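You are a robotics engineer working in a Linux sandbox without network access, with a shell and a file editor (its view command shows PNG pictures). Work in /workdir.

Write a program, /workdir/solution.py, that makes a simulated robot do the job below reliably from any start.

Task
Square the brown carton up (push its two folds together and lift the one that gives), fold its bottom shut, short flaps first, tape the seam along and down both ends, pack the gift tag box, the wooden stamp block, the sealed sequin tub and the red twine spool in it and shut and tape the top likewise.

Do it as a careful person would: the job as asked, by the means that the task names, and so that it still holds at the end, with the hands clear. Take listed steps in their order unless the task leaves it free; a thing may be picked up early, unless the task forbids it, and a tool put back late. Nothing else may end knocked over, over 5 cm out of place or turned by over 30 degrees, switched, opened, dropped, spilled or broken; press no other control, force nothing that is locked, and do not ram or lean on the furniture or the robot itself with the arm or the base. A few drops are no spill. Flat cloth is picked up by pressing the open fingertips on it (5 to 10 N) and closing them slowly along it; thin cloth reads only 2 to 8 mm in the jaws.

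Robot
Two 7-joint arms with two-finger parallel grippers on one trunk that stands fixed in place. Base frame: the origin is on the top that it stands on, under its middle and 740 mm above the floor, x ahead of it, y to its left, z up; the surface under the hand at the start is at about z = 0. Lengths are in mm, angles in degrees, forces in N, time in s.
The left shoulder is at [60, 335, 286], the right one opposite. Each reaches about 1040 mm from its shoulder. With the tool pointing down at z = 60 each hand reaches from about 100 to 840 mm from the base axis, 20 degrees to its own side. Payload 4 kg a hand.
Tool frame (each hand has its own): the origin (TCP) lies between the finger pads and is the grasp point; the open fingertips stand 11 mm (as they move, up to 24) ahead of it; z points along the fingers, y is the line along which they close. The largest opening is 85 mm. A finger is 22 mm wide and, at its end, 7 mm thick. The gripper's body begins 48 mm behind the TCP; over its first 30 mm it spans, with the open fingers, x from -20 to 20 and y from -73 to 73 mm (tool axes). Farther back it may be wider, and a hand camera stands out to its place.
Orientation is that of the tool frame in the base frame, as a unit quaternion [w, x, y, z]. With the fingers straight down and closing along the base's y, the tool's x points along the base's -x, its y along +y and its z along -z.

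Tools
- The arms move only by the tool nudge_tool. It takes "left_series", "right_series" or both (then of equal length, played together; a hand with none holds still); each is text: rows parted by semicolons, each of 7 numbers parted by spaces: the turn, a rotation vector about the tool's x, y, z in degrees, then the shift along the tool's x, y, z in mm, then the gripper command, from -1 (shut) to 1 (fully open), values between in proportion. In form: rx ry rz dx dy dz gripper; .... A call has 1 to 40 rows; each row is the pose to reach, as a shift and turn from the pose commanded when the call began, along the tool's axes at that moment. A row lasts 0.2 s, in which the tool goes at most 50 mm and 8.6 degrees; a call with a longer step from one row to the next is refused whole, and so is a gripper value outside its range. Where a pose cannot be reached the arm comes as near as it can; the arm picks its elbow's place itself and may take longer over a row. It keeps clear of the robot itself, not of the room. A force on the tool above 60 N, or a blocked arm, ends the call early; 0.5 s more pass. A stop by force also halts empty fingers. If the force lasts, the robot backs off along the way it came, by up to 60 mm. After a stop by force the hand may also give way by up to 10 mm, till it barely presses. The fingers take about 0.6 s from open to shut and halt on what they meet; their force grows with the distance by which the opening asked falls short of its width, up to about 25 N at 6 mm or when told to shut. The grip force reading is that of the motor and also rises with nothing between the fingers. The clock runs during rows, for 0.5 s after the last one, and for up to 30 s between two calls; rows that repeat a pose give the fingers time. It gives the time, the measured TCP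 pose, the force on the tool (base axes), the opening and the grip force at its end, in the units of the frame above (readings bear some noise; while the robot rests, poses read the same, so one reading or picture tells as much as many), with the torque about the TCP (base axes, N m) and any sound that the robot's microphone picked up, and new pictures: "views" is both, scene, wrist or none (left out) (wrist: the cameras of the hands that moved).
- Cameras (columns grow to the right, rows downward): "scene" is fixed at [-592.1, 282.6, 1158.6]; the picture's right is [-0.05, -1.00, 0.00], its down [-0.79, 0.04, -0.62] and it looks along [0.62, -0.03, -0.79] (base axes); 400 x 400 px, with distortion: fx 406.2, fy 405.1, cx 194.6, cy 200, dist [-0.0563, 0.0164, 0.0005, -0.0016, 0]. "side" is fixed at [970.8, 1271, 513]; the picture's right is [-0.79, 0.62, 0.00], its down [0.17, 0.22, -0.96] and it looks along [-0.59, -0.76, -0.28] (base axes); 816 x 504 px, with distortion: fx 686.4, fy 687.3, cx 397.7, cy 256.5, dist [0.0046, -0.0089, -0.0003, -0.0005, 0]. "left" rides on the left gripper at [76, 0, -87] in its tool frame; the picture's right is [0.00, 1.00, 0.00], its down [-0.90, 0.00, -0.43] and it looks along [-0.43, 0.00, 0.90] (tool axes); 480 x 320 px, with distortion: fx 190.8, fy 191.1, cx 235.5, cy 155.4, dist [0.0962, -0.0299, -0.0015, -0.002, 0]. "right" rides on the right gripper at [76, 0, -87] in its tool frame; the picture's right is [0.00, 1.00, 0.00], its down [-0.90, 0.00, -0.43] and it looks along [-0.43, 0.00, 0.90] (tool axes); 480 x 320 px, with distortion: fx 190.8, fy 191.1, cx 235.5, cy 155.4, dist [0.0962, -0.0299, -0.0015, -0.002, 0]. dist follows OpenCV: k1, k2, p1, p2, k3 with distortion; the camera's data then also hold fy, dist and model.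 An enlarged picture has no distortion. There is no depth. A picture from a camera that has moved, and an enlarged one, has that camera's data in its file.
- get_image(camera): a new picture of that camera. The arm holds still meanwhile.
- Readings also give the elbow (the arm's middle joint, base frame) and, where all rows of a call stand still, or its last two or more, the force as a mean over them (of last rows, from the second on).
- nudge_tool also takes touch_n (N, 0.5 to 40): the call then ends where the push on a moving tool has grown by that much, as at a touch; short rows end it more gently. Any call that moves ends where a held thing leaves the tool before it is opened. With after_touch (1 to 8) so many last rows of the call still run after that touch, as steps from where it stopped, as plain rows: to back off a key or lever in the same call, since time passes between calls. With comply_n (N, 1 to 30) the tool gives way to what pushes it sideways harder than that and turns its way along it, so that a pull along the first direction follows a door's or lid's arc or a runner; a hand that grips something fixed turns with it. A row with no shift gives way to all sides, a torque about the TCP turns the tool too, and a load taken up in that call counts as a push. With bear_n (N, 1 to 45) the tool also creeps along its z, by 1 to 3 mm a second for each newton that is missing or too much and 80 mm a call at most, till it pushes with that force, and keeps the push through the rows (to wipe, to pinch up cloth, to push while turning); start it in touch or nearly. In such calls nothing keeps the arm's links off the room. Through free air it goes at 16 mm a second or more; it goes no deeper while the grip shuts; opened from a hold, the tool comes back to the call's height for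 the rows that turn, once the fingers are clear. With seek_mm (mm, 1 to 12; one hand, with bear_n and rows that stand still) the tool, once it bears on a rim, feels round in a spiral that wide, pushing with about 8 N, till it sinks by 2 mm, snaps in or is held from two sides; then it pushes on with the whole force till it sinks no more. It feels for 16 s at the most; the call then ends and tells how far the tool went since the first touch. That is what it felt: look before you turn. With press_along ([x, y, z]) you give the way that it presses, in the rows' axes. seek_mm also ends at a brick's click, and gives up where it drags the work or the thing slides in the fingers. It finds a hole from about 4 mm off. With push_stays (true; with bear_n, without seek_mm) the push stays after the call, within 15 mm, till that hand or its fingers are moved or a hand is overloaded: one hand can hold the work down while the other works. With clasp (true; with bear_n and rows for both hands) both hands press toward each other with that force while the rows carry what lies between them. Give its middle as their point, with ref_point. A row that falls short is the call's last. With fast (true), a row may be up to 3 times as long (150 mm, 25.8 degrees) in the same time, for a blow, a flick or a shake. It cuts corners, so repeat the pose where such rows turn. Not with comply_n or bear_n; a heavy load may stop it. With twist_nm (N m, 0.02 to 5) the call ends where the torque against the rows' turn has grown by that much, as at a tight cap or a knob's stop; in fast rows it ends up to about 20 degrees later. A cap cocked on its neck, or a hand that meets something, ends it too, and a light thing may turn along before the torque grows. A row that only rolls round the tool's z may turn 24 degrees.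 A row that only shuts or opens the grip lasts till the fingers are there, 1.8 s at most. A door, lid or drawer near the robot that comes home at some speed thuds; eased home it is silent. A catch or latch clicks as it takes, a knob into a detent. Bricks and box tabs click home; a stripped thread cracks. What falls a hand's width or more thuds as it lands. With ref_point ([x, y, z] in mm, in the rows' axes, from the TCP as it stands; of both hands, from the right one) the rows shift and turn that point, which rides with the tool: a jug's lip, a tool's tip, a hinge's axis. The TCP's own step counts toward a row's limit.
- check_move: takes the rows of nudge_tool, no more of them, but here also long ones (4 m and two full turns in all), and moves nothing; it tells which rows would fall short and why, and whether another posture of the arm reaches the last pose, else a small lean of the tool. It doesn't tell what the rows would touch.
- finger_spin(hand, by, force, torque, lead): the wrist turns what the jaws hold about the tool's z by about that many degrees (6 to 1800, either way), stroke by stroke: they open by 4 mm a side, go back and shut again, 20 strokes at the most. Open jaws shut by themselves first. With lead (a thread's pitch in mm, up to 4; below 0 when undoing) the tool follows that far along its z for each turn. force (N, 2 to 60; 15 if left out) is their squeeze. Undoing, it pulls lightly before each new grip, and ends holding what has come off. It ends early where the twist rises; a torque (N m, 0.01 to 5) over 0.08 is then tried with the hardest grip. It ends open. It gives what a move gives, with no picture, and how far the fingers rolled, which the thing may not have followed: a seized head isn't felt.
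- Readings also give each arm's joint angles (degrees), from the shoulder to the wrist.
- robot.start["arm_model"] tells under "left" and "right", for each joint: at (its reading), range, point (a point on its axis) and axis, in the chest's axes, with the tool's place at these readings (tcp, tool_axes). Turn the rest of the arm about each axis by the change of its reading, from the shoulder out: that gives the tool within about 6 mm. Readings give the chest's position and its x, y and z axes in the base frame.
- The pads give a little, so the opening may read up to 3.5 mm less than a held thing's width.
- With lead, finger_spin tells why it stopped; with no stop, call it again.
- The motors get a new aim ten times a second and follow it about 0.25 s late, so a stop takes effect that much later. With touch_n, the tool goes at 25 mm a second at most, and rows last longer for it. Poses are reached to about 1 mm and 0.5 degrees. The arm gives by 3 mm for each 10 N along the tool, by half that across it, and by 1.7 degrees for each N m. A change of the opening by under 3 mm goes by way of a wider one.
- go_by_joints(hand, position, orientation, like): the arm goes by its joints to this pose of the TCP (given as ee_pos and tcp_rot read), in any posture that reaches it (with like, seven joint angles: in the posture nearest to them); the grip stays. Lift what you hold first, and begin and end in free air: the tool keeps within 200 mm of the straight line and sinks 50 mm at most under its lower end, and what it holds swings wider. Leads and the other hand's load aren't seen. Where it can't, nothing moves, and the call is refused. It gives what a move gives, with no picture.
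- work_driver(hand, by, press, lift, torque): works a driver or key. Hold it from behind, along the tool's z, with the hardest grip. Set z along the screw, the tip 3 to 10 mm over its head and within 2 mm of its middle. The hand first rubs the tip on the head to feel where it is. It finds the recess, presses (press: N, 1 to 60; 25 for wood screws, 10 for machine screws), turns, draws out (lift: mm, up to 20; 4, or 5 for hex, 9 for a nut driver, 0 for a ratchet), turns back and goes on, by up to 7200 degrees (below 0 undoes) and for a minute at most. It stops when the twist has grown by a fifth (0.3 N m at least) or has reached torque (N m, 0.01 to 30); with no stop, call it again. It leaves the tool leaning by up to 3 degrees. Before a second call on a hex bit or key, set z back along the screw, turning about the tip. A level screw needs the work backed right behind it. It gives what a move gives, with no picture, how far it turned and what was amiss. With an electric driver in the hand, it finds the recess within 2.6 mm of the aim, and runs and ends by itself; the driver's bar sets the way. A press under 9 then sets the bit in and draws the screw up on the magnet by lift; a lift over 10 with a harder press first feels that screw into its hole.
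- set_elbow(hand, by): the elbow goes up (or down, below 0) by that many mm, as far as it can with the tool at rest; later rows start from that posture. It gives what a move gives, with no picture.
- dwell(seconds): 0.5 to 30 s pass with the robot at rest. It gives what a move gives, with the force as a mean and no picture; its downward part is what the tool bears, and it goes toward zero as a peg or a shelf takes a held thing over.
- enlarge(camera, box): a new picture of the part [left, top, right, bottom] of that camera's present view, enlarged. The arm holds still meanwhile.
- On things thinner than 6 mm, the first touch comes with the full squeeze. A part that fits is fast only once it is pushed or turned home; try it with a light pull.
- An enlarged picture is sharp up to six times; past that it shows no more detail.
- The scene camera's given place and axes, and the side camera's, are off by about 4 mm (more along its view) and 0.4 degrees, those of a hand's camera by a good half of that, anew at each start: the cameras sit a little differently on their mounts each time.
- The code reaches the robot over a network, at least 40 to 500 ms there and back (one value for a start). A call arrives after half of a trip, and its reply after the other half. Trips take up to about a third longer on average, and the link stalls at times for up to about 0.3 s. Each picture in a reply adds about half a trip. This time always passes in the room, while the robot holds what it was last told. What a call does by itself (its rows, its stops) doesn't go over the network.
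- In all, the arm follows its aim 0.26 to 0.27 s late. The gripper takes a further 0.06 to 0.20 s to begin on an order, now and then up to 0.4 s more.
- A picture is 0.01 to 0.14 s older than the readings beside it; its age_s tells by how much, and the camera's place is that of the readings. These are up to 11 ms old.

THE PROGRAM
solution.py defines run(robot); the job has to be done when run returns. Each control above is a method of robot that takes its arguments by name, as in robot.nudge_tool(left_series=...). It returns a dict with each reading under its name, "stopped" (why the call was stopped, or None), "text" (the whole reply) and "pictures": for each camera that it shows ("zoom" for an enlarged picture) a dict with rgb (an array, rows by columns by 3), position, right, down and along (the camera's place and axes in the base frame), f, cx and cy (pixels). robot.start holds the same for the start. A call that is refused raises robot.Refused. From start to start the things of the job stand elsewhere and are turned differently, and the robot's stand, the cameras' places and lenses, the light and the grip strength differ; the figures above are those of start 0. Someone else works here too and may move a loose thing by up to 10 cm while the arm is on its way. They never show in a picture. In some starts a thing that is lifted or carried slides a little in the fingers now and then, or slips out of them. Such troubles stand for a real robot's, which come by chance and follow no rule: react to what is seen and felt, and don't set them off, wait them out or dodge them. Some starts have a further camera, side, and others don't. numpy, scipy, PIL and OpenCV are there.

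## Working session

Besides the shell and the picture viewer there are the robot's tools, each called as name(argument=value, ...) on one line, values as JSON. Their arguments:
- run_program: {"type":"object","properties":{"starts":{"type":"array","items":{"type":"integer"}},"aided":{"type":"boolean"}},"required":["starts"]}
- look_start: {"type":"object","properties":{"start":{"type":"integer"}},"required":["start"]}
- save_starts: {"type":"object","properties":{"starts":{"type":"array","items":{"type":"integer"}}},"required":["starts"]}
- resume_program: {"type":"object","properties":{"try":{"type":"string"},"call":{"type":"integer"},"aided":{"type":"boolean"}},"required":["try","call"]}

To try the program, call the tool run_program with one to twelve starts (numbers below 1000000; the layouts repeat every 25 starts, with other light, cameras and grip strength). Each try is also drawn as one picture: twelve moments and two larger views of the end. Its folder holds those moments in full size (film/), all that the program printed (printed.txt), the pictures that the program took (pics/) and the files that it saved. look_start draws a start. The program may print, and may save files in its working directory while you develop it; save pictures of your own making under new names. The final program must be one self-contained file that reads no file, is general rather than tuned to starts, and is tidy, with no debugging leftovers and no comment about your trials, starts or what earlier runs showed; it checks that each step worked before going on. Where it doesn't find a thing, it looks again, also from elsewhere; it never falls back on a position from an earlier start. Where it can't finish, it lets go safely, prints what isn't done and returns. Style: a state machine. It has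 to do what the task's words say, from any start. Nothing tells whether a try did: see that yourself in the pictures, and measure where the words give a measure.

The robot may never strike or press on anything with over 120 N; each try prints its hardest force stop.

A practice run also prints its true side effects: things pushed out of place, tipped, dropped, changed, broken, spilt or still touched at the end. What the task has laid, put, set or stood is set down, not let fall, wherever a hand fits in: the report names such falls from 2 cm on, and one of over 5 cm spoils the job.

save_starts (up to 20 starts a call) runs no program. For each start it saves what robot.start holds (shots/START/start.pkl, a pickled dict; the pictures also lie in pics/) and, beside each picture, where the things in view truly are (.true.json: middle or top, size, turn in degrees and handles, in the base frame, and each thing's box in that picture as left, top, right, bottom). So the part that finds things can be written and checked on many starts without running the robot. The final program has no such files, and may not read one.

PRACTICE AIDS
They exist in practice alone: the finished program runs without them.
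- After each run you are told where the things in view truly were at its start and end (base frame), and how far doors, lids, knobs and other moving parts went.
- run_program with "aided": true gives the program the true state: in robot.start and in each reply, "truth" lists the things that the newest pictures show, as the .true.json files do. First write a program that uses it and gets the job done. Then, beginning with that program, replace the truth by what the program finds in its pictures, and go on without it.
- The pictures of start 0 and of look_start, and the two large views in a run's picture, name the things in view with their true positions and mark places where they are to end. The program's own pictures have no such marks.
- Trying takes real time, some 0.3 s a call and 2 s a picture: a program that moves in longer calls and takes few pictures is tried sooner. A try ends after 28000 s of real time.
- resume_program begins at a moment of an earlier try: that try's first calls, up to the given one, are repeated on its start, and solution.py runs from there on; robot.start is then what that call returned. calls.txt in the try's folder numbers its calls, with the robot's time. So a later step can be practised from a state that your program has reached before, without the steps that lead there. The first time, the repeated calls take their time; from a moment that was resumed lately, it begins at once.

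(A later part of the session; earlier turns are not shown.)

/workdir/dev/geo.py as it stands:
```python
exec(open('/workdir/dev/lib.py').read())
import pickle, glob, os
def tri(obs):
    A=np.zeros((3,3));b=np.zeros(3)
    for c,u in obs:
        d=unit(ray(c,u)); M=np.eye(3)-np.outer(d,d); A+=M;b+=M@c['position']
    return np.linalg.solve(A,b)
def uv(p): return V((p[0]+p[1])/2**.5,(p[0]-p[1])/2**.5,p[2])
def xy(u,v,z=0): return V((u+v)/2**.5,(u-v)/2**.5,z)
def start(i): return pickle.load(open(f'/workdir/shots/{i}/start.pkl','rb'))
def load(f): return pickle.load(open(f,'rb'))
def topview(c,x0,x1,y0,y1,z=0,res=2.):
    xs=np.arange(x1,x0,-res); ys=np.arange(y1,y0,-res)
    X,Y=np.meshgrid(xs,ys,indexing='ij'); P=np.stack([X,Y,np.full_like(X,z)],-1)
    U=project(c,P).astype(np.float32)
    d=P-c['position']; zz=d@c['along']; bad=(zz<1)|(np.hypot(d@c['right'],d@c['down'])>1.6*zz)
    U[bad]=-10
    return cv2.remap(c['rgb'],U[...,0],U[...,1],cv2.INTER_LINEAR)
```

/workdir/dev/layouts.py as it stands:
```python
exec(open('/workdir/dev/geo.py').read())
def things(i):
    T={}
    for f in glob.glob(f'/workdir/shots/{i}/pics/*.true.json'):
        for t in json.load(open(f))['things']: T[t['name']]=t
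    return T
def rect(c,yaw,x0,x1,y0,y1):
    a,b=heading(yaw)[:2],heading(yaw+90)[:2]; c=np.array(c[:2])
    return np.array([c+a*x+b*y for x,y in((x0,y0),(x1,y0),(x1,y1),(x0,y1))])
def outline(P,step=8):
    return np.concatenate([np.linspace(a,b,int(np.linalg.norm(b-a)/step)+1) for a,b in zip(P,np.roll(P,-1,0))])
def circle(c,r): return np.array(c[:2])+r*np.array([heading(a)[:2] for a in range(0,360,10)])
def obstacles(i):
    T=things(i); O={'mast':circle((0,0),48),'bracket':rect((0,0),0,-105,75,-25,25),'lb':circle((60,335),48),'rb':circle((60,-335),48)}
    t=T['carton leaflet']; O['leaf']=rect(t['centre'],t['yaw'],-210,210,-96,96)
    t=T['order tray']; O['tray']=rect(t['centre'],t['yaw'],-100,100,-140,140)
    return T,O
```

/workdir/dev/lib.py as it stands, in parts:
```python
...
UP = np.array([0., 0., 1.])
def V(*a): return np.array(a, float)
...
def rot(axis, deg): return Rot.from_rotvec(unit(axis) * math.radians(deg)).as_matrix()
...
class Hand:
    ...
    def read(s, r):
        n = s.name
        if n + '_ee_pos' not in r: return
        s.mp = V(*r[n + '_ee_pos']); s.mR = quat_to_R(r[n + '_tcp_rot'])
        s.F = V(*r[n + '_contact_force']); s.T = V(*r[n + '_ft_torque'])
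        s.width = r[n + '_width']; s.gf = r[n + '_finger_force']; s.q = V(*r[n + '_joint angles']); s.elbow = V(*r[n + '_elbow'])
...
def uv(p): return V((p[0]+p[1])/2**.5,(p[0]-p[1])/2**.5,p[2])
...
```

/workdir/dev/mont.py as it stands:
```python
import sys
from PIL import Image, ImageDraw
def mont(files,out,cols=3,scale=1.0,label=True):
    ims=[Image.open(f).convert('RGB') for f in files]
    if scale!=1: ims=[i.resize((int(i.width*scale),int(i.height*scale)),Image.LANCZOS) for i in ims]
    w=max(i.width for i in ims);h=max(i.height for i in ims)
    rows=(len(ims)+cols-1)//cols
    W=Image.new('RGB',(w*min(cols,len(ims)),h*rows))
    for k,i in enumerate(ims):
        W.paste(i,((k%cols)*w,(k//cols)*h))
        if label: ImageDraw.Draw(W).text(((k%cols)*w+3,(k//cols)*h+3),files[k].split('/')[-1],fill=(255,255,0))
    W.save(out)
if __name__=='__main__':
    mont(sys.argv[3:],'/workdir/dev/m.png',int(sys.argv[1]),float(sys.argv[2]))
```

View /workdir/start0/pics/000_side.png

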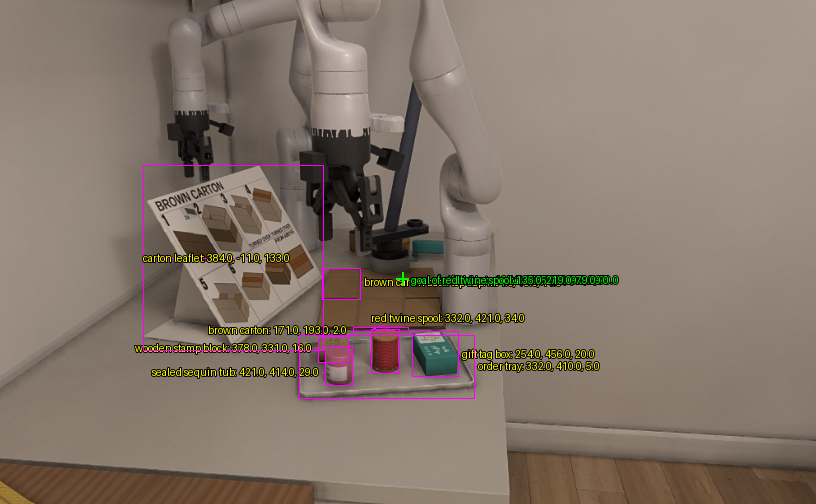

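View /workdir/start0/pics/000_scene.png

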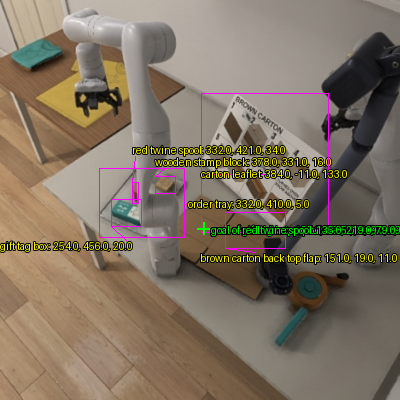

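```bash
cd /workdir; for r in 022 024 032 033 034 035; do echo "=== $r"; head -3 runs/${r}_start13/calls.txt | cut -c1-150; awk '/^def run/{f=1} f' runs/${r}_start13/solution.py | cut -c1-260; done
```

```text
=== 022
1 3.3 s go_by_joints
2 5.3 s go_by_joints
3 7.6 s go_by_joints
def run(robot):
    b,w=resumed(robot,26); L,R_=b.L,b.R; L.g=R_.g=0
    ex=heading(-133); P=V(200,230,80)
    for k,n in enumerate((30,30,30,30,30)):
        b.play({R_:b.path(R_,(R_.p+UP*15,),mm=4)},bear_n=n,press_along=(R_.R.T@-ex).tolist()); print('   L',L.mp,L.F)
        snap(b,'p%d'%k,P)
=== 024
1 3.3 s go_by_joints
2 5.3 s go_by_joints
3 7.6 s go_by_joints
def run(robot):
    b,w=resumed(robot,36); L,R_=b.L,b.R; L.g=R_.g=0
    ex=heading(-134); P=V(200,230,150)
    H=V(281,300,3)+ex*110
    cs=lambda a:(math.cos(math.radians(a)),math.sin(math.radians(a)))
    def at(th,al):
        c,s=cs(al); l=H+220*(-c*ex+s*UP)-ex*14+UP*22
        c,s=cs(th-al); r=H+150*(c*ex+s*UP)+ex*14+UP*15
        return l,r
    l,r=at(34,0); print(l,L.p,r,R_.p); ey=np.cross(UP,ex); ol=ey*((L.p-l)@ey); orr=ey*((R_.p-r)@ey)
    RL,RR=L.R.copy(),R_.R.copy(); state=[34,0,0]
    def arc(th,al,tilt=0,sq=2):
        n=int(max(abs(th-state[0]),abs(al-state[1]),abs(tilt-state[2]))/3)+1; rl=[];rr=[]
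        for k in range(1,n+1):
            t,a,ti=np.array(state)+(V(th,al,tilt)-state)*k/n; l,r=at(t,a); Q=rot(ey,-ti)
            rl.append((l-UP*18+Q@UP*18+ol+ex*sq,Q@RL,0)); rr.append((r+orr-ex*sq,RR,0))
        b.play({L:rl,R_:rr}); state[:]=th,al,tilt; snap(b,'p%d_%d'%(th,al),P,600)
    arc(45,12,0,5); arc(70,32,5,3); arc(95,48,15); arc(115,58,20); arc(130,65,20); arc(110,40,20); arc(95,15,20); arc(90,0,20)
    b.go2((L.p-ex*15+UP*5,),(R_.p+ex*40,),mm=5); snap(b,'r1',P,600)
    b.go(R_,R_.p+ex*20+UP*40); b.call('dwell',seconds=10); snap(b,'r3',P,600)
=== 032
1 3.3 s go_by_joints
2 5.3 s go_by_joints
3 7.6 s go_by_joints
def run(robot):
    b,w=resumed(robot,57); L,R_=b.L,b.R; L.g=R_.g=0
    C=V(275,294,0); ex=heading(-133); ey=heading(-43)
    b.go2((L.p-ex*5+UP*200,None,-1),(R_.p+ex*30+UP*60,None,-1))
    w.loose['carton']=[Box(C+UP*75+ex*9,[120,126,77],np.column_stack([ex,ey,UP]),'carton')]
    P=C-ey*38+UP*75+ex*9
    Rl,Rr=pitched(-ex,35),pitched(ex,35)
    pl=tip_pose(P-ex*112,Rl,-ex)[0]; pr=tip_pose(P+ex*112,Rr,ex)[0]
    w.travel(R_,pr+ex*25+UP*130,Rr,then=[(pr+ex*20,Rr),(pr+UP*130+ey*50,Rr)],skip=('table','carton'))
    w.travel(L,pl-ex*25+UP*130,Rl,then=[(pl-ex*20,Rl),(pl+UP*130+ey*50,Rl)],skip=('table','carton'))
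    b.go2((pl-ex*15,),(pr+ex*15,))
    snap(b,'a0',C+UP*100,600,'side')
    b.go2((pl+ex*2,),(pr-ex*2,),mm=4)
    b.call('dwell',seconds=1); print(L.F,R_.F)
    for k,(dv,dz) in enumerate([(10,30),(20,60),(30,90),(40,120)]):
        D=ey*dv+UP*dz
        b.go2((pl+ex*2+D,),(pr-ex*2+D,),mm=8); snap(b,'a%d'%(k+1),C+UP*100,600,'side')
=== 033
1 3.3 s go_by_joints
2 5.3 s go_by_joints
3 7.6 s go_by_joints
def run(robot):
    b,w=resumed(robot,74); L,R_=b.L,b.R; L.g=R_.g=-1
    C=V(275,294,0); ex=heading(-133); ey=heading(-43)
    L.p=L.p+ex*3; R_.p=R_.p-ex*3
    snap(b,'a0',C+UP*150,600,'side')
    for k in range(3):
        b.go2((None,L.R@rot(UP,-20)),(None,R_.R@rot(UP,20)),deg=5); snap(b,'a%d'%(k+1),C+UP*150,600,'side')
    for k in range(3):
        b.go2((L.p-ex*.8,),(R_.p+ex*.8,),deg=5); b.call('dwell',seconds=2); print(L.F,R_.F); snap(b,'b%d'%(k+1),C+UP*150,600,'side')
=== 034
1 3.3 s go_by_joints
2 5.3 s go_by_joints
3 7.6 s go_by_joints
def run(robot):
    b,w=resumed(robot,90); L,R_=b.L,b.R; L.g=R_.g=-1
    C=V(275,294,0); ex=heading(-133); ey=heading(-43)
    b.go2((L.p+ex*2,L.R@rot(UP,-20)),(R_.p-ex*2,R_.R@rot(UP,20)),deg=5); snap(b,'a0',C+UP*150,600,'side')
    b.go2((L.p-UP*31,),(R_.p-UP*31,),mm=5); snap(b,'a1',C+UP*150,600,'side')
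    b.go2((L.p-ex*20,),(R_.p+ex*20,),mm=5); snap(b,'a2',C+UP*150,600,'side')
    C,ex,ey=standing(b); C=C+ex*9; print(uv(C))
    HL,HR=C-ex*108+UP*176,C+ex*108+UP*176
    l,r=flap_tip(HL,ex,0,35),flap_tip(HR,-ex,0,35)
    b.go2((l[0]-ex*15,l[1]),(r[0]+ex*15,r[1]))
    a0=-15
    for a1 in (30,60,90,45,120,60,145,70):
        A=np.linspace(a0,a1,int(abs(a1-a0)/6)+2)[1:]; a0=a1
        be=lambda a: np.interp(a,[0,90,145],[35,15,5])
        b.play({L:[flap_tip(HL,ex,a,be(a)) for a in A],R_:[flap_tip(HR,-ex,a,be(a)) for a in A]}); snap(b,'f%d'%a1,C+UP*150,500,'side')
=== 035
1 3.3 s go_by_joints
2 5.3 s go_by_joints
3 7.6 s go_by_joints
def run(robot):
    b,w=resumed(robot,113); L,R_=b.L,b.R; L.g=R_.g=-1
    C=V(281,287,0); ex=heading(-130); ey=heading(-40)
    HL,HR=C-ex*112+UP*174,C+ex*112+UP*174
    a0=70
    be=lambda a: np.interp(a,[0,90,145,165],[35,15,5,0])
    for a1,dw in ((145,0),(60,0),(145,10),(60,0),(165,0),(60,0)):
        A=sweep(a0,a1); a0=a1
        b.play({L:[flap_tip(HL,ex,a,pitched(-ex,be(a))) for a in A],R_:[flap_tip(HR,-ex,a,pitched(ex,be(a))) for a in A]})
        if dw: b.call('dwell',seconds=dw); print(L.F,R_.F)
        snap(b,'f%d'%a1,C+UP*150,500,'side')
    HL,HR=C-ey*77+UP*178,C+ey*77+UP*178
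    Rl=rot(ex,10)@pitched(-ex,25); Rr=rot(ex,-10)@pitched(ex,25); print(Rl[:,2]@ey,Rr[:,2]@ey)
    l,r=flap_tip(HL,ey,-15,Rl,55),flap_tip(HR,-ey,-15,Rr,55)
    b.go2((L.p+UP*80,),(R_.p+UP*80,)); b.go2((l[0]+UP*45,Rl),(r[0]+UP*45,Rr)); b.go2(l,r)
    a0=-15
    for a1 in (20,45,70,95):
        A=sweep(a0,a1); a0=a1
        b.play({L:[flap_tip(HL,ey,a,Rl,55) for a in A],R_:[flap_tip(HR,-ey,a,Rr,55) for a in A]})
        snap(b,'g%d'%a1,C+UP*150,500,'side')
```

```bash
cd /workdir; cut -c1-230 runs/024_start13/printed.txt | tail -45; echo; cut -c1-230 runs/022_start13/printed.txt | tail -30
```

```text
[367.1 389.2  25. ] [364.7 386.9  26.4] [108.5 121.3 101.9] [111.5 119.5 101.9]
#37 t57 l [359.8 382.2  73.4] err 2.7/0.5 F [14.9 18.1  4.1] w 42.5 q [ -2  24   9 134  -7  21 -30]  
#37 t57 r [110.8 118.8 101.3] err 4.1/0.8 F [-17.  -21.6  15.2] w 42.5 q [ -74  -40 -140   99  -31   55   -6]  
    brown carton [278, 298, 26] yaw -134 tilt 13, left wall=46.2, right wall=46.1
#39 t60 l [338.1 361.6 144.4] err 6.1/1.5 F [6.5 9.3 5.5] w 42.5 q [ -2  13   9 128  -6  42 -32]  
#39 t60 r [122.  131.8 111.1] err 7.9/0.9 F [-5.7 -5.9  5.4] w 41.9 q [ -75  -40 -139   98  -31   55   -5]  
    brown carton [266, 286, 63] yaw -133 tilt 34, left wall=79.6, right wall=79.5
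#41 t64 l [311.6 333.5 188.9] err 8.6/2.1 F [ 2.1  1.8 -0.5] w 42.5 q [ -4  10   8 122 -11  60 -29]  
#41 t64 r [131.  138.4 127.5] err 4.0/1.3 F [-3.  -1.7  1.6] w 41.6 q [ -75  -39 -138   95  -30   58   -6]  
    brown carton [253, 271, 86] yaw -133 tilt 50, left wall=101.9, right wall=101.9
#43 t66 l [298.8 319.8 209.1] err 2.5/0.2 F [ 6.   4.6 -7. ] w 42.2 q [ -4   8   8 121 -12  66 -29]  
#43 t66 r [145.3 153.8 150.9] err 8.3/4.2 F [-6.1 -7.4 13.8] w 41.6 q [ -76  -38 -137   93  -28   58   -7]  
    brown carton [250, 268, 96] yaw -133 tilt 60, left wall=120.2, right wall=120.2
#45 t69 l [288.4 307.9 221.6] err 9.8/1.2 F [15.  18.1 -9.6] w 42.2 q [ -2   5   7 122 -11  67 -32]  
#45 t69 r [153.1 161.8 156.7] err 4.0/4.7 F [-14.8 -16.9   8.2] w 41.6 q [ -76  -38 -137   91  -28   59   -7]  
    brown carton [243, 260, 105] yaw -133 tilt 63, left wall=135.1, right wall=135
#47 t72 l [332.7 355.  165.2] err 1.5/0.7 F [0.5 0.  0.5] w 42.4 q [ -8  18  10 118 -13  60 -21]  
#47 t72 r [167.  174.5 157.9] err 4.3/0.5 F [-0.5 -0.5  0.2] w 41.6 q [ -81  -42 -138   83  -29   67   -6]  
    brown carton [264, 283, 75] yaw -133 tilt 42, left wall=113, right wall=113
#49 t76 l [363.3 386.   79.2] err 2.4/0.7 F [0.8 0.4 0.6] w 42.0 q [-13  32   9 117 -17  49 -13]  
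#49 t76 r [180.5 191.3 166.3] err 0.6/0.5 F [-0.3 -1.5  1.4] w 42.1 q [ -83  -44 -138   77  -29   71   -6]  
    brown carton [273, 292, 2] yaw -133 tilt 0, left wall=86.9, right wall=86.9
#51 t78 l [371.8 395.2  33.3] err 10.0/2.3 F [ 2.7  8.5 23.9] w 43.8 q [-15  40   8 114 -18  45 -10]  
#51 t78 r [194.9 207.2 168.1] err 4.7/0.7 F [-6.4 -7.   3. ] w 42.1 q [ -87  -46 -140   72  -29   74   -6]  
    brown carton [275, 294, 2] yaw -133 tilt 0, left wall=92.2, right wall=92.2
#53 t81 l [377.4 400.5  29.9] err 4.0/0.7 F [-2.7 -2.3  6.6] w 43.8 q [-15  40   8 114 -18  44 -10]  
#53 t81 r [170.9 181.1 168.1] err 0.1/0.4 F [0.  0.6 0.2] w 41.8 q [ -82  -42 -138   80  -29   70   -6]  
    brown carton [275, 294, 2] yaw -133 tilt 0, left wall=83, right wall=83
#55 t83 r [156.5 165.5 208.4] err 1.4/0.4 F [-0.3  0.  -0.2] w 41.8 q [ -80  -37 -137   81  -26   73   -8]  
    brown carton [275, 294, 2] yaw -133 tilt 0, left wall=83, right wall=83

#27 t46 r [ 98.4 104.3  35.5] err 3.5/0.3 F [-16.9 -22.5   1.1] w 42.9 q [ -76  -45 -146  105  -36   44   -2]  
   L [365.5 387.5  27. ] [18.  20.7  0.7]
    brown carton [283, 301, 3] yaw -133 tilt 1, back B=0, back T=0.4, back wall=173.5, front B=0.2, front T=0.1, left B=0, left T=0, left wall=6.5, right B=0.1
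#29 t48 r [ 99.8 106.1  51.7] err 2.6/0.2 F [-16.6 -21.7   3.7] w 42.9 q [ -76  -43 -144  104  -35   47   -3]  
   L [365.6 387.7  26.9] [17.2 21.8 -1.4]
    brown carton [282, 301, 3] yaw -133 tilt 1, back B=0, back T=0.4, back wall=167.2, front T=0.1, left B=0, left T=0, left wall=12.8, right B=0.1, right T=-0
#31 t51 r [102.6 109.1  68. ] err 4.3/0.4 F [-16.6 -21.6   5.8] w 42.9 q [ -75  -42 -143  103  -34   49   -4]  
   L [365.6 387.7  26.7] [18.2 20.9 -0.6]
    brown carton [282, 301, 3] yaw -133 tilt 1, back B=0, back T=0.4, back wall=160.6, front T=0.1, left B=0, left T=0, left wall=19.4, right B=0.1, right T=-0
#33 t53 r [106.3 113.3  85. ] err 5.9/0.4 F [-15.6 -20.9   8.5] w 43.6 q [ -74  -41 -141  102  -32   51   -5]  
   L [365.2 387.3  26.6] [17.  21.  -1.5]
    brown carton [282, 300, 3] yaw -134 tilt 1, back B=0, back T=0.4, back wall=153.6, front T=0.1, left B=0, left T=0, left wall=26.4, right B=0.1, right T=-0
#35 t55 r [111.7 119.6 102.1] err 8.6/0.4 F [-13.6 -17.7  11.4] w 43.6 q [ -74  -40 -140  100  -31   54   -6]  
   L [364.5 387.   26.5] [16.8 20.5 -1.1]
    brown carton [281, 300, 3] yaw -134 tilt 1, back T=0.4, back wall=146.1, front B=0.2, front T=0.1, left B=0, left T=0, left wall=33.9, right B=0.1, right T=-0
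```

```bash
cd /workdir; for r in 036 037 038 040 042; do echo "=== $r"; awk '/^def run/{f=1} f' runs/${r}_start13/solution.py | cut -c1-260; done; cut -c1-200 runs/042_start13/printed.txt | tail -22
```

```text
=== 036
def run(robot):
    b,w=resumed(robot,137); L,R_=b.L,b.R; L.g=R_.g=-1
    C=V(289,281,0); s=heading(44); ey=heading(-46)
    b.go2((L.p+UP*70-ey*25,),(R_.p+UP*70+ey*25,),mm=10); snap(b,'a0',C+UP*150,500,'side')
    b.go2((L.p+UP*60+s*100,None,.2),(R_.p+UP*40-s*50,None,.4))
    w.loose['box']=[Box(C+UP*120,[115,80,120],rot(UP,44),'box')]
    G=V(-213,-23,29),rot(UP,-45); g=gun_grip(45,50,1); p,R=tool_at(G,g)
    w.loose['gun']=[Balls(G[0]+GUN_BALLS[:,:3]@G[1].T,GUN_BALLS[:,3],'gun')]
    w.travel(L,p+UP*120,R,then=[(p,R),(p+UP*150,R)],skip=('table','gun'))
    Rr=down(224); P=C+s*75
    w.travel(R_,P+UP*290,Rr,then=[(P+UP*200,Rr)],skip=('table','box'))
    b.go(R_,P+UP*235,mm=10); snap(b,'a1',C+UP*150,500,'side')
    b.play({R_:[(P+UP*z,Rr,g_) for z,g_ in zip(np.linspace(230,200,8),np.linspace(.3,-.5,8))]}); snap(b,'a2',C+UP*150,500,'side')
    b.go(L,p+UP*30); b.go(L,p,mm=15,touch_n=8)
    b.play({L:[(L.p,L.R,-1)]*2}); b.go(L,L.p+UP*80,mm=10)
    w.held['left']=held_gun(g); del w.loose['gun']
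    b.go(L,L.p+heading(135)*230+UP*40,mm=30)
    T=lambda a,z,l: tool_at(gun_at(C+s*a+UP*z,s,l),g); H=180
    w.travel(L,*T(-150,H+30,-12),then=[T(-140,H-45,-12),T(-126,H+12,-10),T(0,H+12,0),T(126,H+12,30),T(126,H-50,52)],skip=('table','box','other arm'),margin=30)
    snap(b,'a3',C+UP*250,700,'side'); snap(b,'a4',C+UP*250,700,'scene')
=== 037
def run(robot):
    b,w=resumed(robot,143); L,R_=b.L,b.R; L.g=.2; R_.g=.4
    C=V(287,281,0); s=heading(44); ey=heading(-46)
    w.loose['box']=[Box(C+UP*120,[115,80,120],rot(UP,44),'box')]
    G=V(-213,-23,29),rot(UP,-45); g=gun_grip(45,50,1); p,R=tool_at(G,g)
    w.loose['gun']=[Balls(G[0]+GUN_BALLS[:,:3]@G[1].T,GUN_BALLS[:,3],'gun')]
    Rr=pitched(heading(-100),30); P=C+s*65
    def hold(z,wd): return P+UP*(z+11*.5)-Rr[:,2]*tip_reach(wd),Rr,wd/42.5-1
    b.go(R_,g=1)
    w.travel(R_,*hold(280,85)[:2],then=[hold(180,25)[:2]],skip=('table','box'))
    b.go(R_,*hold(225,85),mm=10); snap(b,'a1',C+UP*150,500,'side')
    b.play({R_:[hold(z,wd) for z,wd in zip(np.linspace(220,176,10),np.linspace(80,30,10))]}); snap(b,'a2',C+UP*150,500,'side')
    b.go(L,p+UP*30); b.go(L,p,mm=15,touch_n=8)
    b.play({L:[(L.p,L.R,-1)]*2}); b.go(L,L.p+UP*80,mm=10)
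    w.held['left']=held_gun(g); del w.loose['gun']
    b.go(L,L.p+heading(135)*230+UP*40,mm=30)
    T=lambda a,z,l: tool_at(gun_at(C+s*a+UP*z,s,l),g); H=180
    w.travel(L,*T(-150,H+30,-12),then=[T(-140,H-45,-12),T(-126,H+12,-10),T(0,H+12,0),T(126,H+12,30),T(126,H-50,52)],skip=('table','box','other arm'),margin=30)
    snap(b,'a3',C+UP*250,700,'side'); snap(b,'a4',C+UP*250,700,'scene')
=== 038
def run(robot):
    b,w=resumed(robot,156); L,R_=b.L,b.R; L.g=-1; R_.g=30/42.5-1
    C=V(289,283,0); s=heading(44); ey=heading(-46)
    w.loose['box']=[Box(C+UP*90,[115,80,90],rot(UP,44),'box')]
    g=gun_grip(45,50,1); w.held['left']=held_gun(g)
    T=lambda a,z,l: tool_at(gun_at(C+s*a+UP*z,s,l),g); H=180
    w.travel(L,*T(-170,H+40,-12),then=[T(-140,H-45,-12),T(-126,H+12,-10),T(0,H+12,0),T(126,H+12,30),T(126,H-50,52)],skip=('table','box','other arm'),margin=30)
    snap(b,'a3',C+UP*250,700,'side'); snap(b,'a4',C+UP*250,700,'scene')
    b.go(L,*T(-140,H-45,-12)); b.go(L,*T(-110,H-45,-12),touch_n=4); a=(L.p-T(0,H-45,-12)[0])@s; print('a',a)
    b.zoom_at('scene',C-s*120+UP*150,250,'a5'); b.pic('left','a6')
    b.go(L,*T(a+2,H-15,-12),mm=4); b.zoom_at('scene',C-s*120+UP*150,250,'a7'); b.pic('left','a8')
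=== 040
def run(robot):
    b,w=resumed(robot,183); L,R_=b.L,b.R; L.g=-1; R_.g=-1
    C=V(295,287,0); s=heading(45); ey=heading(-45)
    b.zoom_at('scene',C+UP*180,260,'a0')
    b.go(L,L.p+UP*50+s*60,mm=10); snap(b,'a1',C+UP*160,250,'side')
    b.go(R_,R_.p+UP*80+ey*30,mm=10); snap(b,'a2',C+UP*160,250,'side'); b.zoom_at('scene',C+UP*180,260,'a3')
    p,R=cam_pose(C-s*112+UP*165,200,45,50); w.loose['box']=[Box(C+UP*90,[115,80,90],rot(UP,44),'box')]
    g=gun_grip(45,50,1); w.held['left']=held_gun(g)
    w.travel(R_,p,R); b.pic('right','a4'); b.zoom_at('right',C-s*112+UP*165,140,'a5')
=== 042
def run(robot):
    b,w=resumed(robot,195); L,R_=b.L,b.R; L.g=-1; R_.g=-1
    C=V(295,287,0); s=heading(45); ey=heading(-45)
    g=gun_grip(45,50,1); w.held['left']=held_gun(g)
    T=lambda a,z,l: tool_at(gun_at(C+s*a+UP*z,s,l),g); H=180
    def where():
        R=L.mR@g[1].T; P=L.mp-R@g[0]+R@ROLLER-C; print('     roller a %.1f side %.1f z %.1f T'%(P@s,P@ey,P[2]),L.T*10)
    b.go(L,L.p+s*25); L.sync(); b.go(L,*T(140,H-12,50),deg=5); L.sync(); where()
    for a in (123,121,119,117,115):
        b.go(L,*T(a,H-12,50),mm=5); where()
    for z in (-22,-32,-42,-52,-62,-72):
        b.go(L,*T(115,H+z,50),mm=5); where()
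    b.go(L,*T(118,H-72,38),deg=3); where()
    b.go(L,*T(160,H-50,38)); b.go(L,*T(190,H+20,38));snap(b,'a2',C+UP*160+s*110,200,'side')
     roller a 122.6 side -0.3 z 167.0 T [ 5.4 -5.8 -0.1]
#201 t356 l [469.1 464.3 319.8] err 3.3/0.9 F [ 3.   3.  -3.1] w 22.1 q [ 103  -56  114   75   -8   94 -137]  heard: rip
     roller a 122.5 side -0.2 z 167.0 T [ 6.7 -6.9  0. ]
#202 t357 l [467.7 463.7 319.8] err 3.9/1.5 F [ 4.3  3.1 -4.7] w 22.1 q [ 102  -56  114   76   -8   93 -137]  
     roller a 122.5 side 0.0 z 165.8 T [ 8.1 -9.4  0.3]
#203 t358 l [467.9 464.  309. ] err 4.1/1.2 F [ 4.3  4.4 -3.1] w 22.1 q [ 103  -57  114   76   -7   92 -136]  heard: rip
     roller a 122.1 side -0.4 z 155.7 T [ 7.9 -8.  -0.5]
#204 t359 l [467.9 463.8 299.5] err 4.0/1.3 F [ 5.4  3.5 -4.2] w 22.1 q [ 102  -57  114   77   -7   91 -135]  
     roller a 122.3 side -0.1 z 145.9 T [ 8.1 -8.7  0. ]
#205 t360 l [467.9 463.7 289.9] err 4.0/1.3 F [ 4.9  4.5 -4. ] w 22.1 q [ 102  -58  115   78   -6   90 -135]  heard: rip
     roller a 122.2 side 0.0 z 136.3 T [ 7.9 -8.2 -0.2]
#206 t362 l [468.  463.5 280.2] err 4.0/1.2 F [ 4.7  4.9 -3.4] w 22.1 q [ 103  -59  115   78   -6   89 -134]  
     roller a 121.8 side -0.0 z 126.9 T [ 8.2 -8.1 -0.5]
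#207 t363 l [467.6 463.5 269.6] err 3.6/1.3 F [ 5.5  4.1 -2.7] w 22.1 q [ 102  -59  116   79   -5   88 -134]  
     roller a 121.9 side -0.1 z 116.0 T [ 8.2 -8.6  0. ]
#208 t364 l [467.5 463.5 259.7] err 3.6/1.3 F [ 4.2  4.1 -3.3] w 22.1 q [ 102  -60  116   80   -5   87 -133]  
     roller a 121.8 side -0.1 z 106.1 T [ 7.8 -8.4 -0.2]
#209 t366 l [447.7 444.  284.6] err 7.3/1.4 F [6.6 8.  0.2] w 22.1 q [  95  -51  110   90   -4   78 -128]  
     roller a 128.5 side -0.4 z 108.4 T [ 6.2 -4.6 -2.6]
#210 t367 l [473.4 468.5 302.9] err 1.4/0.7 F [-1.1  0.2 -5. ] w 22.1 q [ 100  -53  112   80   -4   86 -131]  
#211 t368 l [494.4 489.5 374.1] err 0.3/0.6 F [ 0.   0.2 -4.5] w 22.1 q [ 105  -52  111   64   -6   98 -136]  heard: snap
    brown carton [239, 340, 126] yaw -134 tilt 90, back B=88.5, front B=88, front T=1.8, left B=92.4, left wall=87.6, right wall=87.6
```

```bash
cd /workdir; python3 dev/mont.py 4 0.8 runs/024_start13/p45_12.png runs/024_start13/p70_32.png runs/024_start13/p95_48.png runs/024_start13/p130_65.png runs/024_start13/r3.png runs/022_start13/p0.png runs/022_start13/p2.png runs/022_start13/p4.png; ls shots/13/pics; python3 -c "
import json
for t in json.load(open('shots/13/pics/000_side.true.json'))['things']: print(t)
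"
```

```text
000_left.json
000_left.png
000_left.true.json
000_right.json
000_right.png
000_right.true.json
000_scene.json
000_scene.png
000_scene.true.json
000_side.json
000_side.png
000_side.true.json
{'name': 'brown carton', 'centre': [113.0, 198.0, 2.0], 'size': [220.0, 101.0, 4.0], 'yaw': -135.0, 'tilt': 0, 'foot_top_z': [0.0, 4.0], 'box': [357, 312, 403, 322]}
{'name': 'gift tag box', 'centre': [307.0, 579.0, 20.0], 'size': [110.0, 54.0, 32.0], 'yaw': 48.0, 'tilt': 0, 'foot_top_z': [4.0, 36.0], 'box': [328, 354, 393, 407]}
{'name': 'brown carton inside', 'top': [82.0, 230.0, 79.0], 'size': [208.0, 138.0], 'yaw': -135.0}
{'name': 'wooden stamp block', 'centre': [396.0, 427.0, 16.0], 'size': [52.0, 52.0, 24.0], 'yaw': 41.0, 'tilt': 0, 'foot_top_z': [4.0, 28.0], 'box': [265, 337, 298, 365]}
{'name': 'sealed sequin tub', 'centre': [458.0, 497.0, 29.0], 'size': [44.0, 44.0, 50.0], 'yaw': 45.0, 'tilt': 0, 'foot_top_z': [4.0, 54.0], 'box': [238, 344, 268, 385]}
{'name': 'red twine spool', 'centre': [375.0, 526.0, 34.0], 'size': [45.0, 45.0, 60.0], 'yaw': -135.0, 'tilt': 0, 'foot_top_z': [4.0, 64.0], 'box': [295, 338, 325, 387]}
{'name': 'carton leaflet', 'centre': [325.0, -14.0, 133.0], 'size': [420.0, 193.0, 265.0], 'yaw': -135.0, 'tilt': 0, 'foot_top_z': [0.0, 265.0], 'box': [191, 156, 370, 317]}
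{'name': 'order tray', 'centre': [371.0, 515.0, 5.0], 'size': [200.0, 280.0, 10.0], 'yaw': 45.0, 'tilt': 0, 'foot_top_z': [0.0, 10.0], 'box': [202, 339, 417, 425]}
```

View /workdir/dev/m.png

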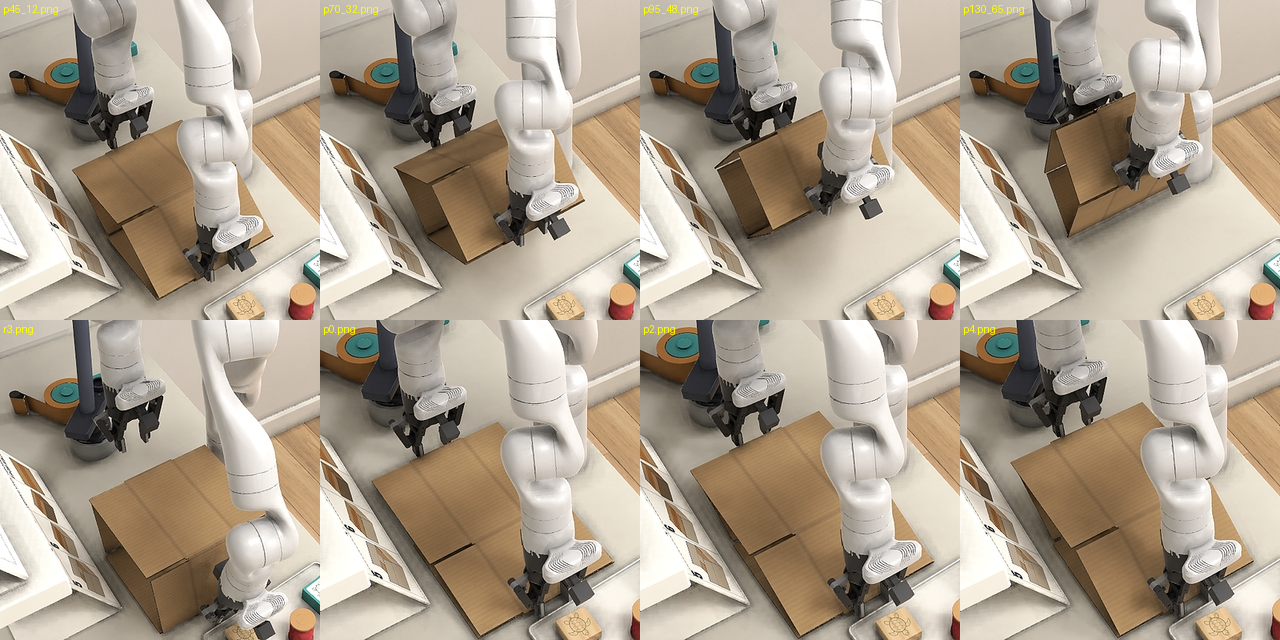

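```bash
cd /workdir; cat runs/*/printed.txt | grep -o -E "(the force[^|]*|what it held[^|]*|[^]]*left the tool[^|]*|stopped in[^|]*|heard: [a-z, ]*|row [0-9]+[^|]*|jump refused.*)" | sed -E 's/[0-9]+(\.[0-9]+)?/N/g' | cut -c1-220 | sort | uniq -c | sort -rn | head -30; ls -la --time-style=full-iso runs/009_start*/calls.txt runs/009_start*/film/* | awk '{print $7,$9}' | head -8; for s in 0 4 11; do tail -1 runs/009_start$s/calls.txt; ls -la --time-style=full-iso runs/009_start$s/printed.txt runs/009_start$s/solution.py| awk '{print $7,$9}'; done
```

```text
     15 row N (row N: the arm would meet the robot's body; short by N mm and N degrees)
     10 jump refused it found no way there; nothing moved
      8 stopped in row N (left hand): touch 
      7 row N (row N: joint N, N at its end (N is at the shoulder); short by N mm and N degrees)
      7 heard: rip
      5 stopped in row N (right hand): touch 
      4 stopped in row N (left hand): the arm was blocked 
      3 heard: snap
      2 stopped in row N (right hand): the force on the tool changed by as much as was asked; the commanded pose now lies on the row's line, as far along as the tool got 
      2 row N steps farther than a row can; nothing moved
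      2 row N (row N: the arm would meet the other arm; short by N mm and N degrees)
      2 heard: rip, rip
      2  stopped in row N (right hand): the held thing left the tool 
      1 stopped in row N (right hand): the force on the tool changed by as muc 
      1 stopped in row N (right hand): the arm was blocked (hand on something outside); the commanded pose is now the measured one right joints allow a turn about the tool's z of: [N, -N] 
      1 stopped in row N (right hand): the arm was blocked (hand on something outside); the commanded pose is now the measured one
      1 stopped in row N (right hand): the arm was blocked (hand on something  
      1 stopped in row N (left hand): touch heard: rip
      1 row N, N, N, N (row N: joint N, N at its end (N is at the shoulder); short by N mm and N degrees; another posture of the arm reaches the last pose)
00:00:00.000000000 runs/009_start0/calls.txt
00:00:00.000000000 runs/009_start0/film/00_0s.png
00:00:00.000000000 runs/009_start0/film/01_0s.png
00:00:00.000000000 runs/009_start0/film/02_0s.png
00:00:00.000000000 runs/009_start0/film/03_0s.png
00:00:00.000000000 runs/009_start0/film/04_0s.png
00:00:00.000000000 runs/009_start0/film/05_0s.png
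00:00:00.000000000 runs/009_start0/film/06_0s.png
2 0.2 s enlarge
06:06:53.723009387 runs/009_start0/printed.txt
06:06:50.321325048 runs/009_start0/solution.py
2 0.5 s enlarge
06:06:51.949799395 runs/009_start4/printed.txt
06:06:48.161888640 runs/009_start4/solution.py
2 0.3 s enlarge
06:06:44.990505495 runs/009_start11/printed.txt
06:06:41.515875667 runs/009_start11/solution.py
```

```bash
cd /workdir; python3 -c "
exec(open('dev/layouts.py').read())
for i in range(25):
    T=things(i); o=[]
    for n in ('brown carton','carton leaflet','order tray'):
        t=T[n]; o.append('%s %4d'%(np.round(uv(t['centre'])[:2]).astype(int) if i not in (6,23) else t['centre'][:2],t['yaw']))
    t=T['order tray']; R=rot(UP,t['yaw'])
    for n in ('gift tag box','wooden stamp block','sealed sequin tub','red twine spool'):
        if n in T: o.append('%s %d'%(np.round((V(*T[n]['centre'])-t['centre'])@R)[:2].astype(int),(T[n]['yaw']-t['yaw']+90)%180-90))
    print(i,' | '.join(o))
s=start(13); print(s.keys()); print(s['text'][:1500]); print({k:(v.shape if hasattr(v,'shape') else v) for k,v in s['pictures']['left'].items()})
"; python3 dev/mont.py 7 0.5 $(for i in $(seq 0 24) 26 31 50; do echo shots/$i/pics/000_scene.png; done)
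```

```text
0 [257 -16] -127 | [264 279] -144 | [525 -55]   60 | [ 1 91] 3 | [-45 -79] -4 | [ 48 -75] 0 | [10  6] 0
1 [252 -28] -152 | [185 258] -124 | [620  11]  -96 | [ 1 91] 3 | [-46 -79] -4 | [ 47 -74] 0 | [10  5] 0
2 [248 -21] -144 | [215 290] -116 | [639 -13] -164 | [ 1 89] 3 | [-46 -79] -4 | [ 47 -76] 0 | [10  5] 0
3 [220 -60] -135 | [220 240] -135 | [527 -30]  104 | [ 0 90] 3 | [-45 -81] -4 | [ 48 -75] 0 | [9 5] 0
4 [215 -48] -123 | [173 219] -124 | [548 -25] -141 | [ 1 90] 3 | [-45 -81] -4 | [ 48 -75] 0 | [10  5] 0
5 [194 -69] -140 | [199 215] -128 | [608 -71]  -74 | [ 1 89] 3 | [-45 -80] -4 | [ 48 -75] 0 | [11  4] 0
6 [165.0, -130.0] -100 | [461.0, -212.0]  -97 | [286.0, 244.0] -143 | [ 0 90] 3 | [-45 -80] -4 | [ 48 -75] 0 | [10  5] 0
7 [170 -60] -135 | [170 240] -135 | [ 575 -120]  117 | [ 0 90] 3 | [-44 -80] -4 | [ 50 -75] 0 | [10  5] 0
8 [214 -57] -133 | [252 202] -137 | [ 617 -108]  127 | [ 0 90] 3 | [-44 -80] -4 | [ 48 -75] 0 | [10  5] 0
9 [220 -60] -135 | [220 240] -135 | [598 -60] -119 | [ 1 90] 3 | [-45 -80] -4 | [ 48 -75] 0 | [11  5] 0
10 [216 -78] -137 | [191 205] -135 | [711 -71] -147 | [ 0 90] 3 | [-44 -81] -4 | [ 48 -75] 0 | [10  4] 0
11 [244 -21] -120 | [184 262] -134 | [606  97] -151 | [ 1 90] 3 | [-45 -80] -4 | [ 47 -75] 0 | [10  5] 0
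12 [220 -60] -135 | [220 240] -135 | [589 -59]   -5 | [ 0 90] 3 | [-45 -80] -4 | [ 48 -75] 0 | [10  5] 0
13 [220 -60] -135 | [220 240] -135 | [ 626 -102]   45 | [ 0 91] 3 | [-45 -80] -4 | [ 49 -74] 0 | [11  5] 0
14 [246 -27] -120 | [255 264] -126 | [657 -53] -149 | [-1 90] 3 | [-46 -80] -4 | [ 47 -75] 0 | [10  5] 0
15 [220 -60] -135 | [220 240] -135 | [558  74]   41 | [ 0 90] 3 | [-45 -80] -4 | [ 48 -75] 0 | [10  6] 0
16 [178 -35] -147 | [180 234] -122 | [590 -41]  -68 | [ 1 90] 3 | [-46 -80] -4 | [ 47 -75] 0 | [10  6] 0
17 [220 -60] -135 | [220 240] -135 | [644 -63]  -25 | [ 0 89] 3 | [-45 -81] -4 | [ 48 -75] 0 | [10  5] 0
18 [192 -27] -160 | [196 274] -137 | [ 669 -109]  149 | [ 0 90] 3 | [-45 -81] -4 | [ 48 -75] 0 | [10  5] 0
19 [220 -60] -135 | [220 240] -135 | [510 -62]  176 | [ 0 90] 3 | [-46 -80] -4 | [ 47 -75] 0 | [10  6] 0
20 [220 -60] -135 | [220 240] -135 | [618 -37]  -27 | [ 0 90] 3 | [-46 -80] -4 | [ 48 -76] 0 | [10  5] 0
21 [220 -60] -135 | [220 240] -135 | [621 -96]  -25 | [ 0 90] 3 | [-44 -80] -4 | [ 49 -74] 0 | [10  5] 0
22 [175 -77] -135 | [204 233] -117 | [ 584 -102] -127 | [ 0 90] 3 | [-45 -80] -4 | [ 49 -75] 0 | [10  5] 0
23 [151.0, -161.0]  -84 | [408.0, -210.0]  -78 | [299.0, 255.0]  174 | [ 1 91] 3 | [-45 -79] -4 | [ 48 -74] 0 | [11  5] 0
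24 [180 -52] -121 | [190 261] -133 | [631 -25]   83 | [ 0 90] 3 | [-46 -80] -4 | [ 48 -76] 0 | [10  5] 0
dict_keys(['stopped', 'text', 't', 'left_ee_pos', 'left_tcp_rot', 'left_contact_force', 'left_ft_torque', 'left_width', 'left_finger_force', 'left_joint angles', 'left_elbow', 'right_ee_pos', 'right_tcp_rot', 'right_contact_force', 'right_ft_torque', 'right_width', 'right_finger_force', 'right_joint angles', 'right_elbow', 'chest position', 'chest axes', 'pictures', 'arm_model'])
t: 0.0
left_ee_pos: [384.8, 495.1, 334.0]
left_tcp_rot: [0.0, 0.0, 1.0, 0.0]
left_contact_force: [0.5, 0.5, 0.7]
left_ft_torque: [-0.01, 0.02, 0.0]
left_width: 85.2
left_finger_force: 0.0
left_joint angles: [-0.3, 7.7, 31.3, 94.1, -4.1, 79.3, -147.9]
left_elbow: [117.7, 337.6, 700.8]
right_ee_pos: [363.9, -257.9, 244.3]
right_tcp_rot: [0.0, 0.0, 1.0, 0.0]
right_contact_force: [0.0, 1.4, 0.0]
right_ft_torque: [0.01, -0.02, 0.01]
right_width: 85.0
right_finger_force: 0.1
right_joint angles: [-109.1, -49.5, -68.4, 112.4, -45.0, 90.7, -130.2]
right_elbow: [157.0, -22.0, 553.2]
chest position: [-0.1, 0.0, 285.7]
chest axes: [[1.0, 0.0, 0.0], [0.0, 1.0, 0.0], [0.0, 0.0, 1.0]]
{'position': (3,), 'right': (3,), 'down': (3,), 'along': (3,), 'f': 190.8, 'cx': 235.5, 'cy': 155.4, 'fy': 191.1, 'dist': (5,), 'model': 'radial', 'age_s': 0.03, 'rgb': (320, 480, 3)}
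```

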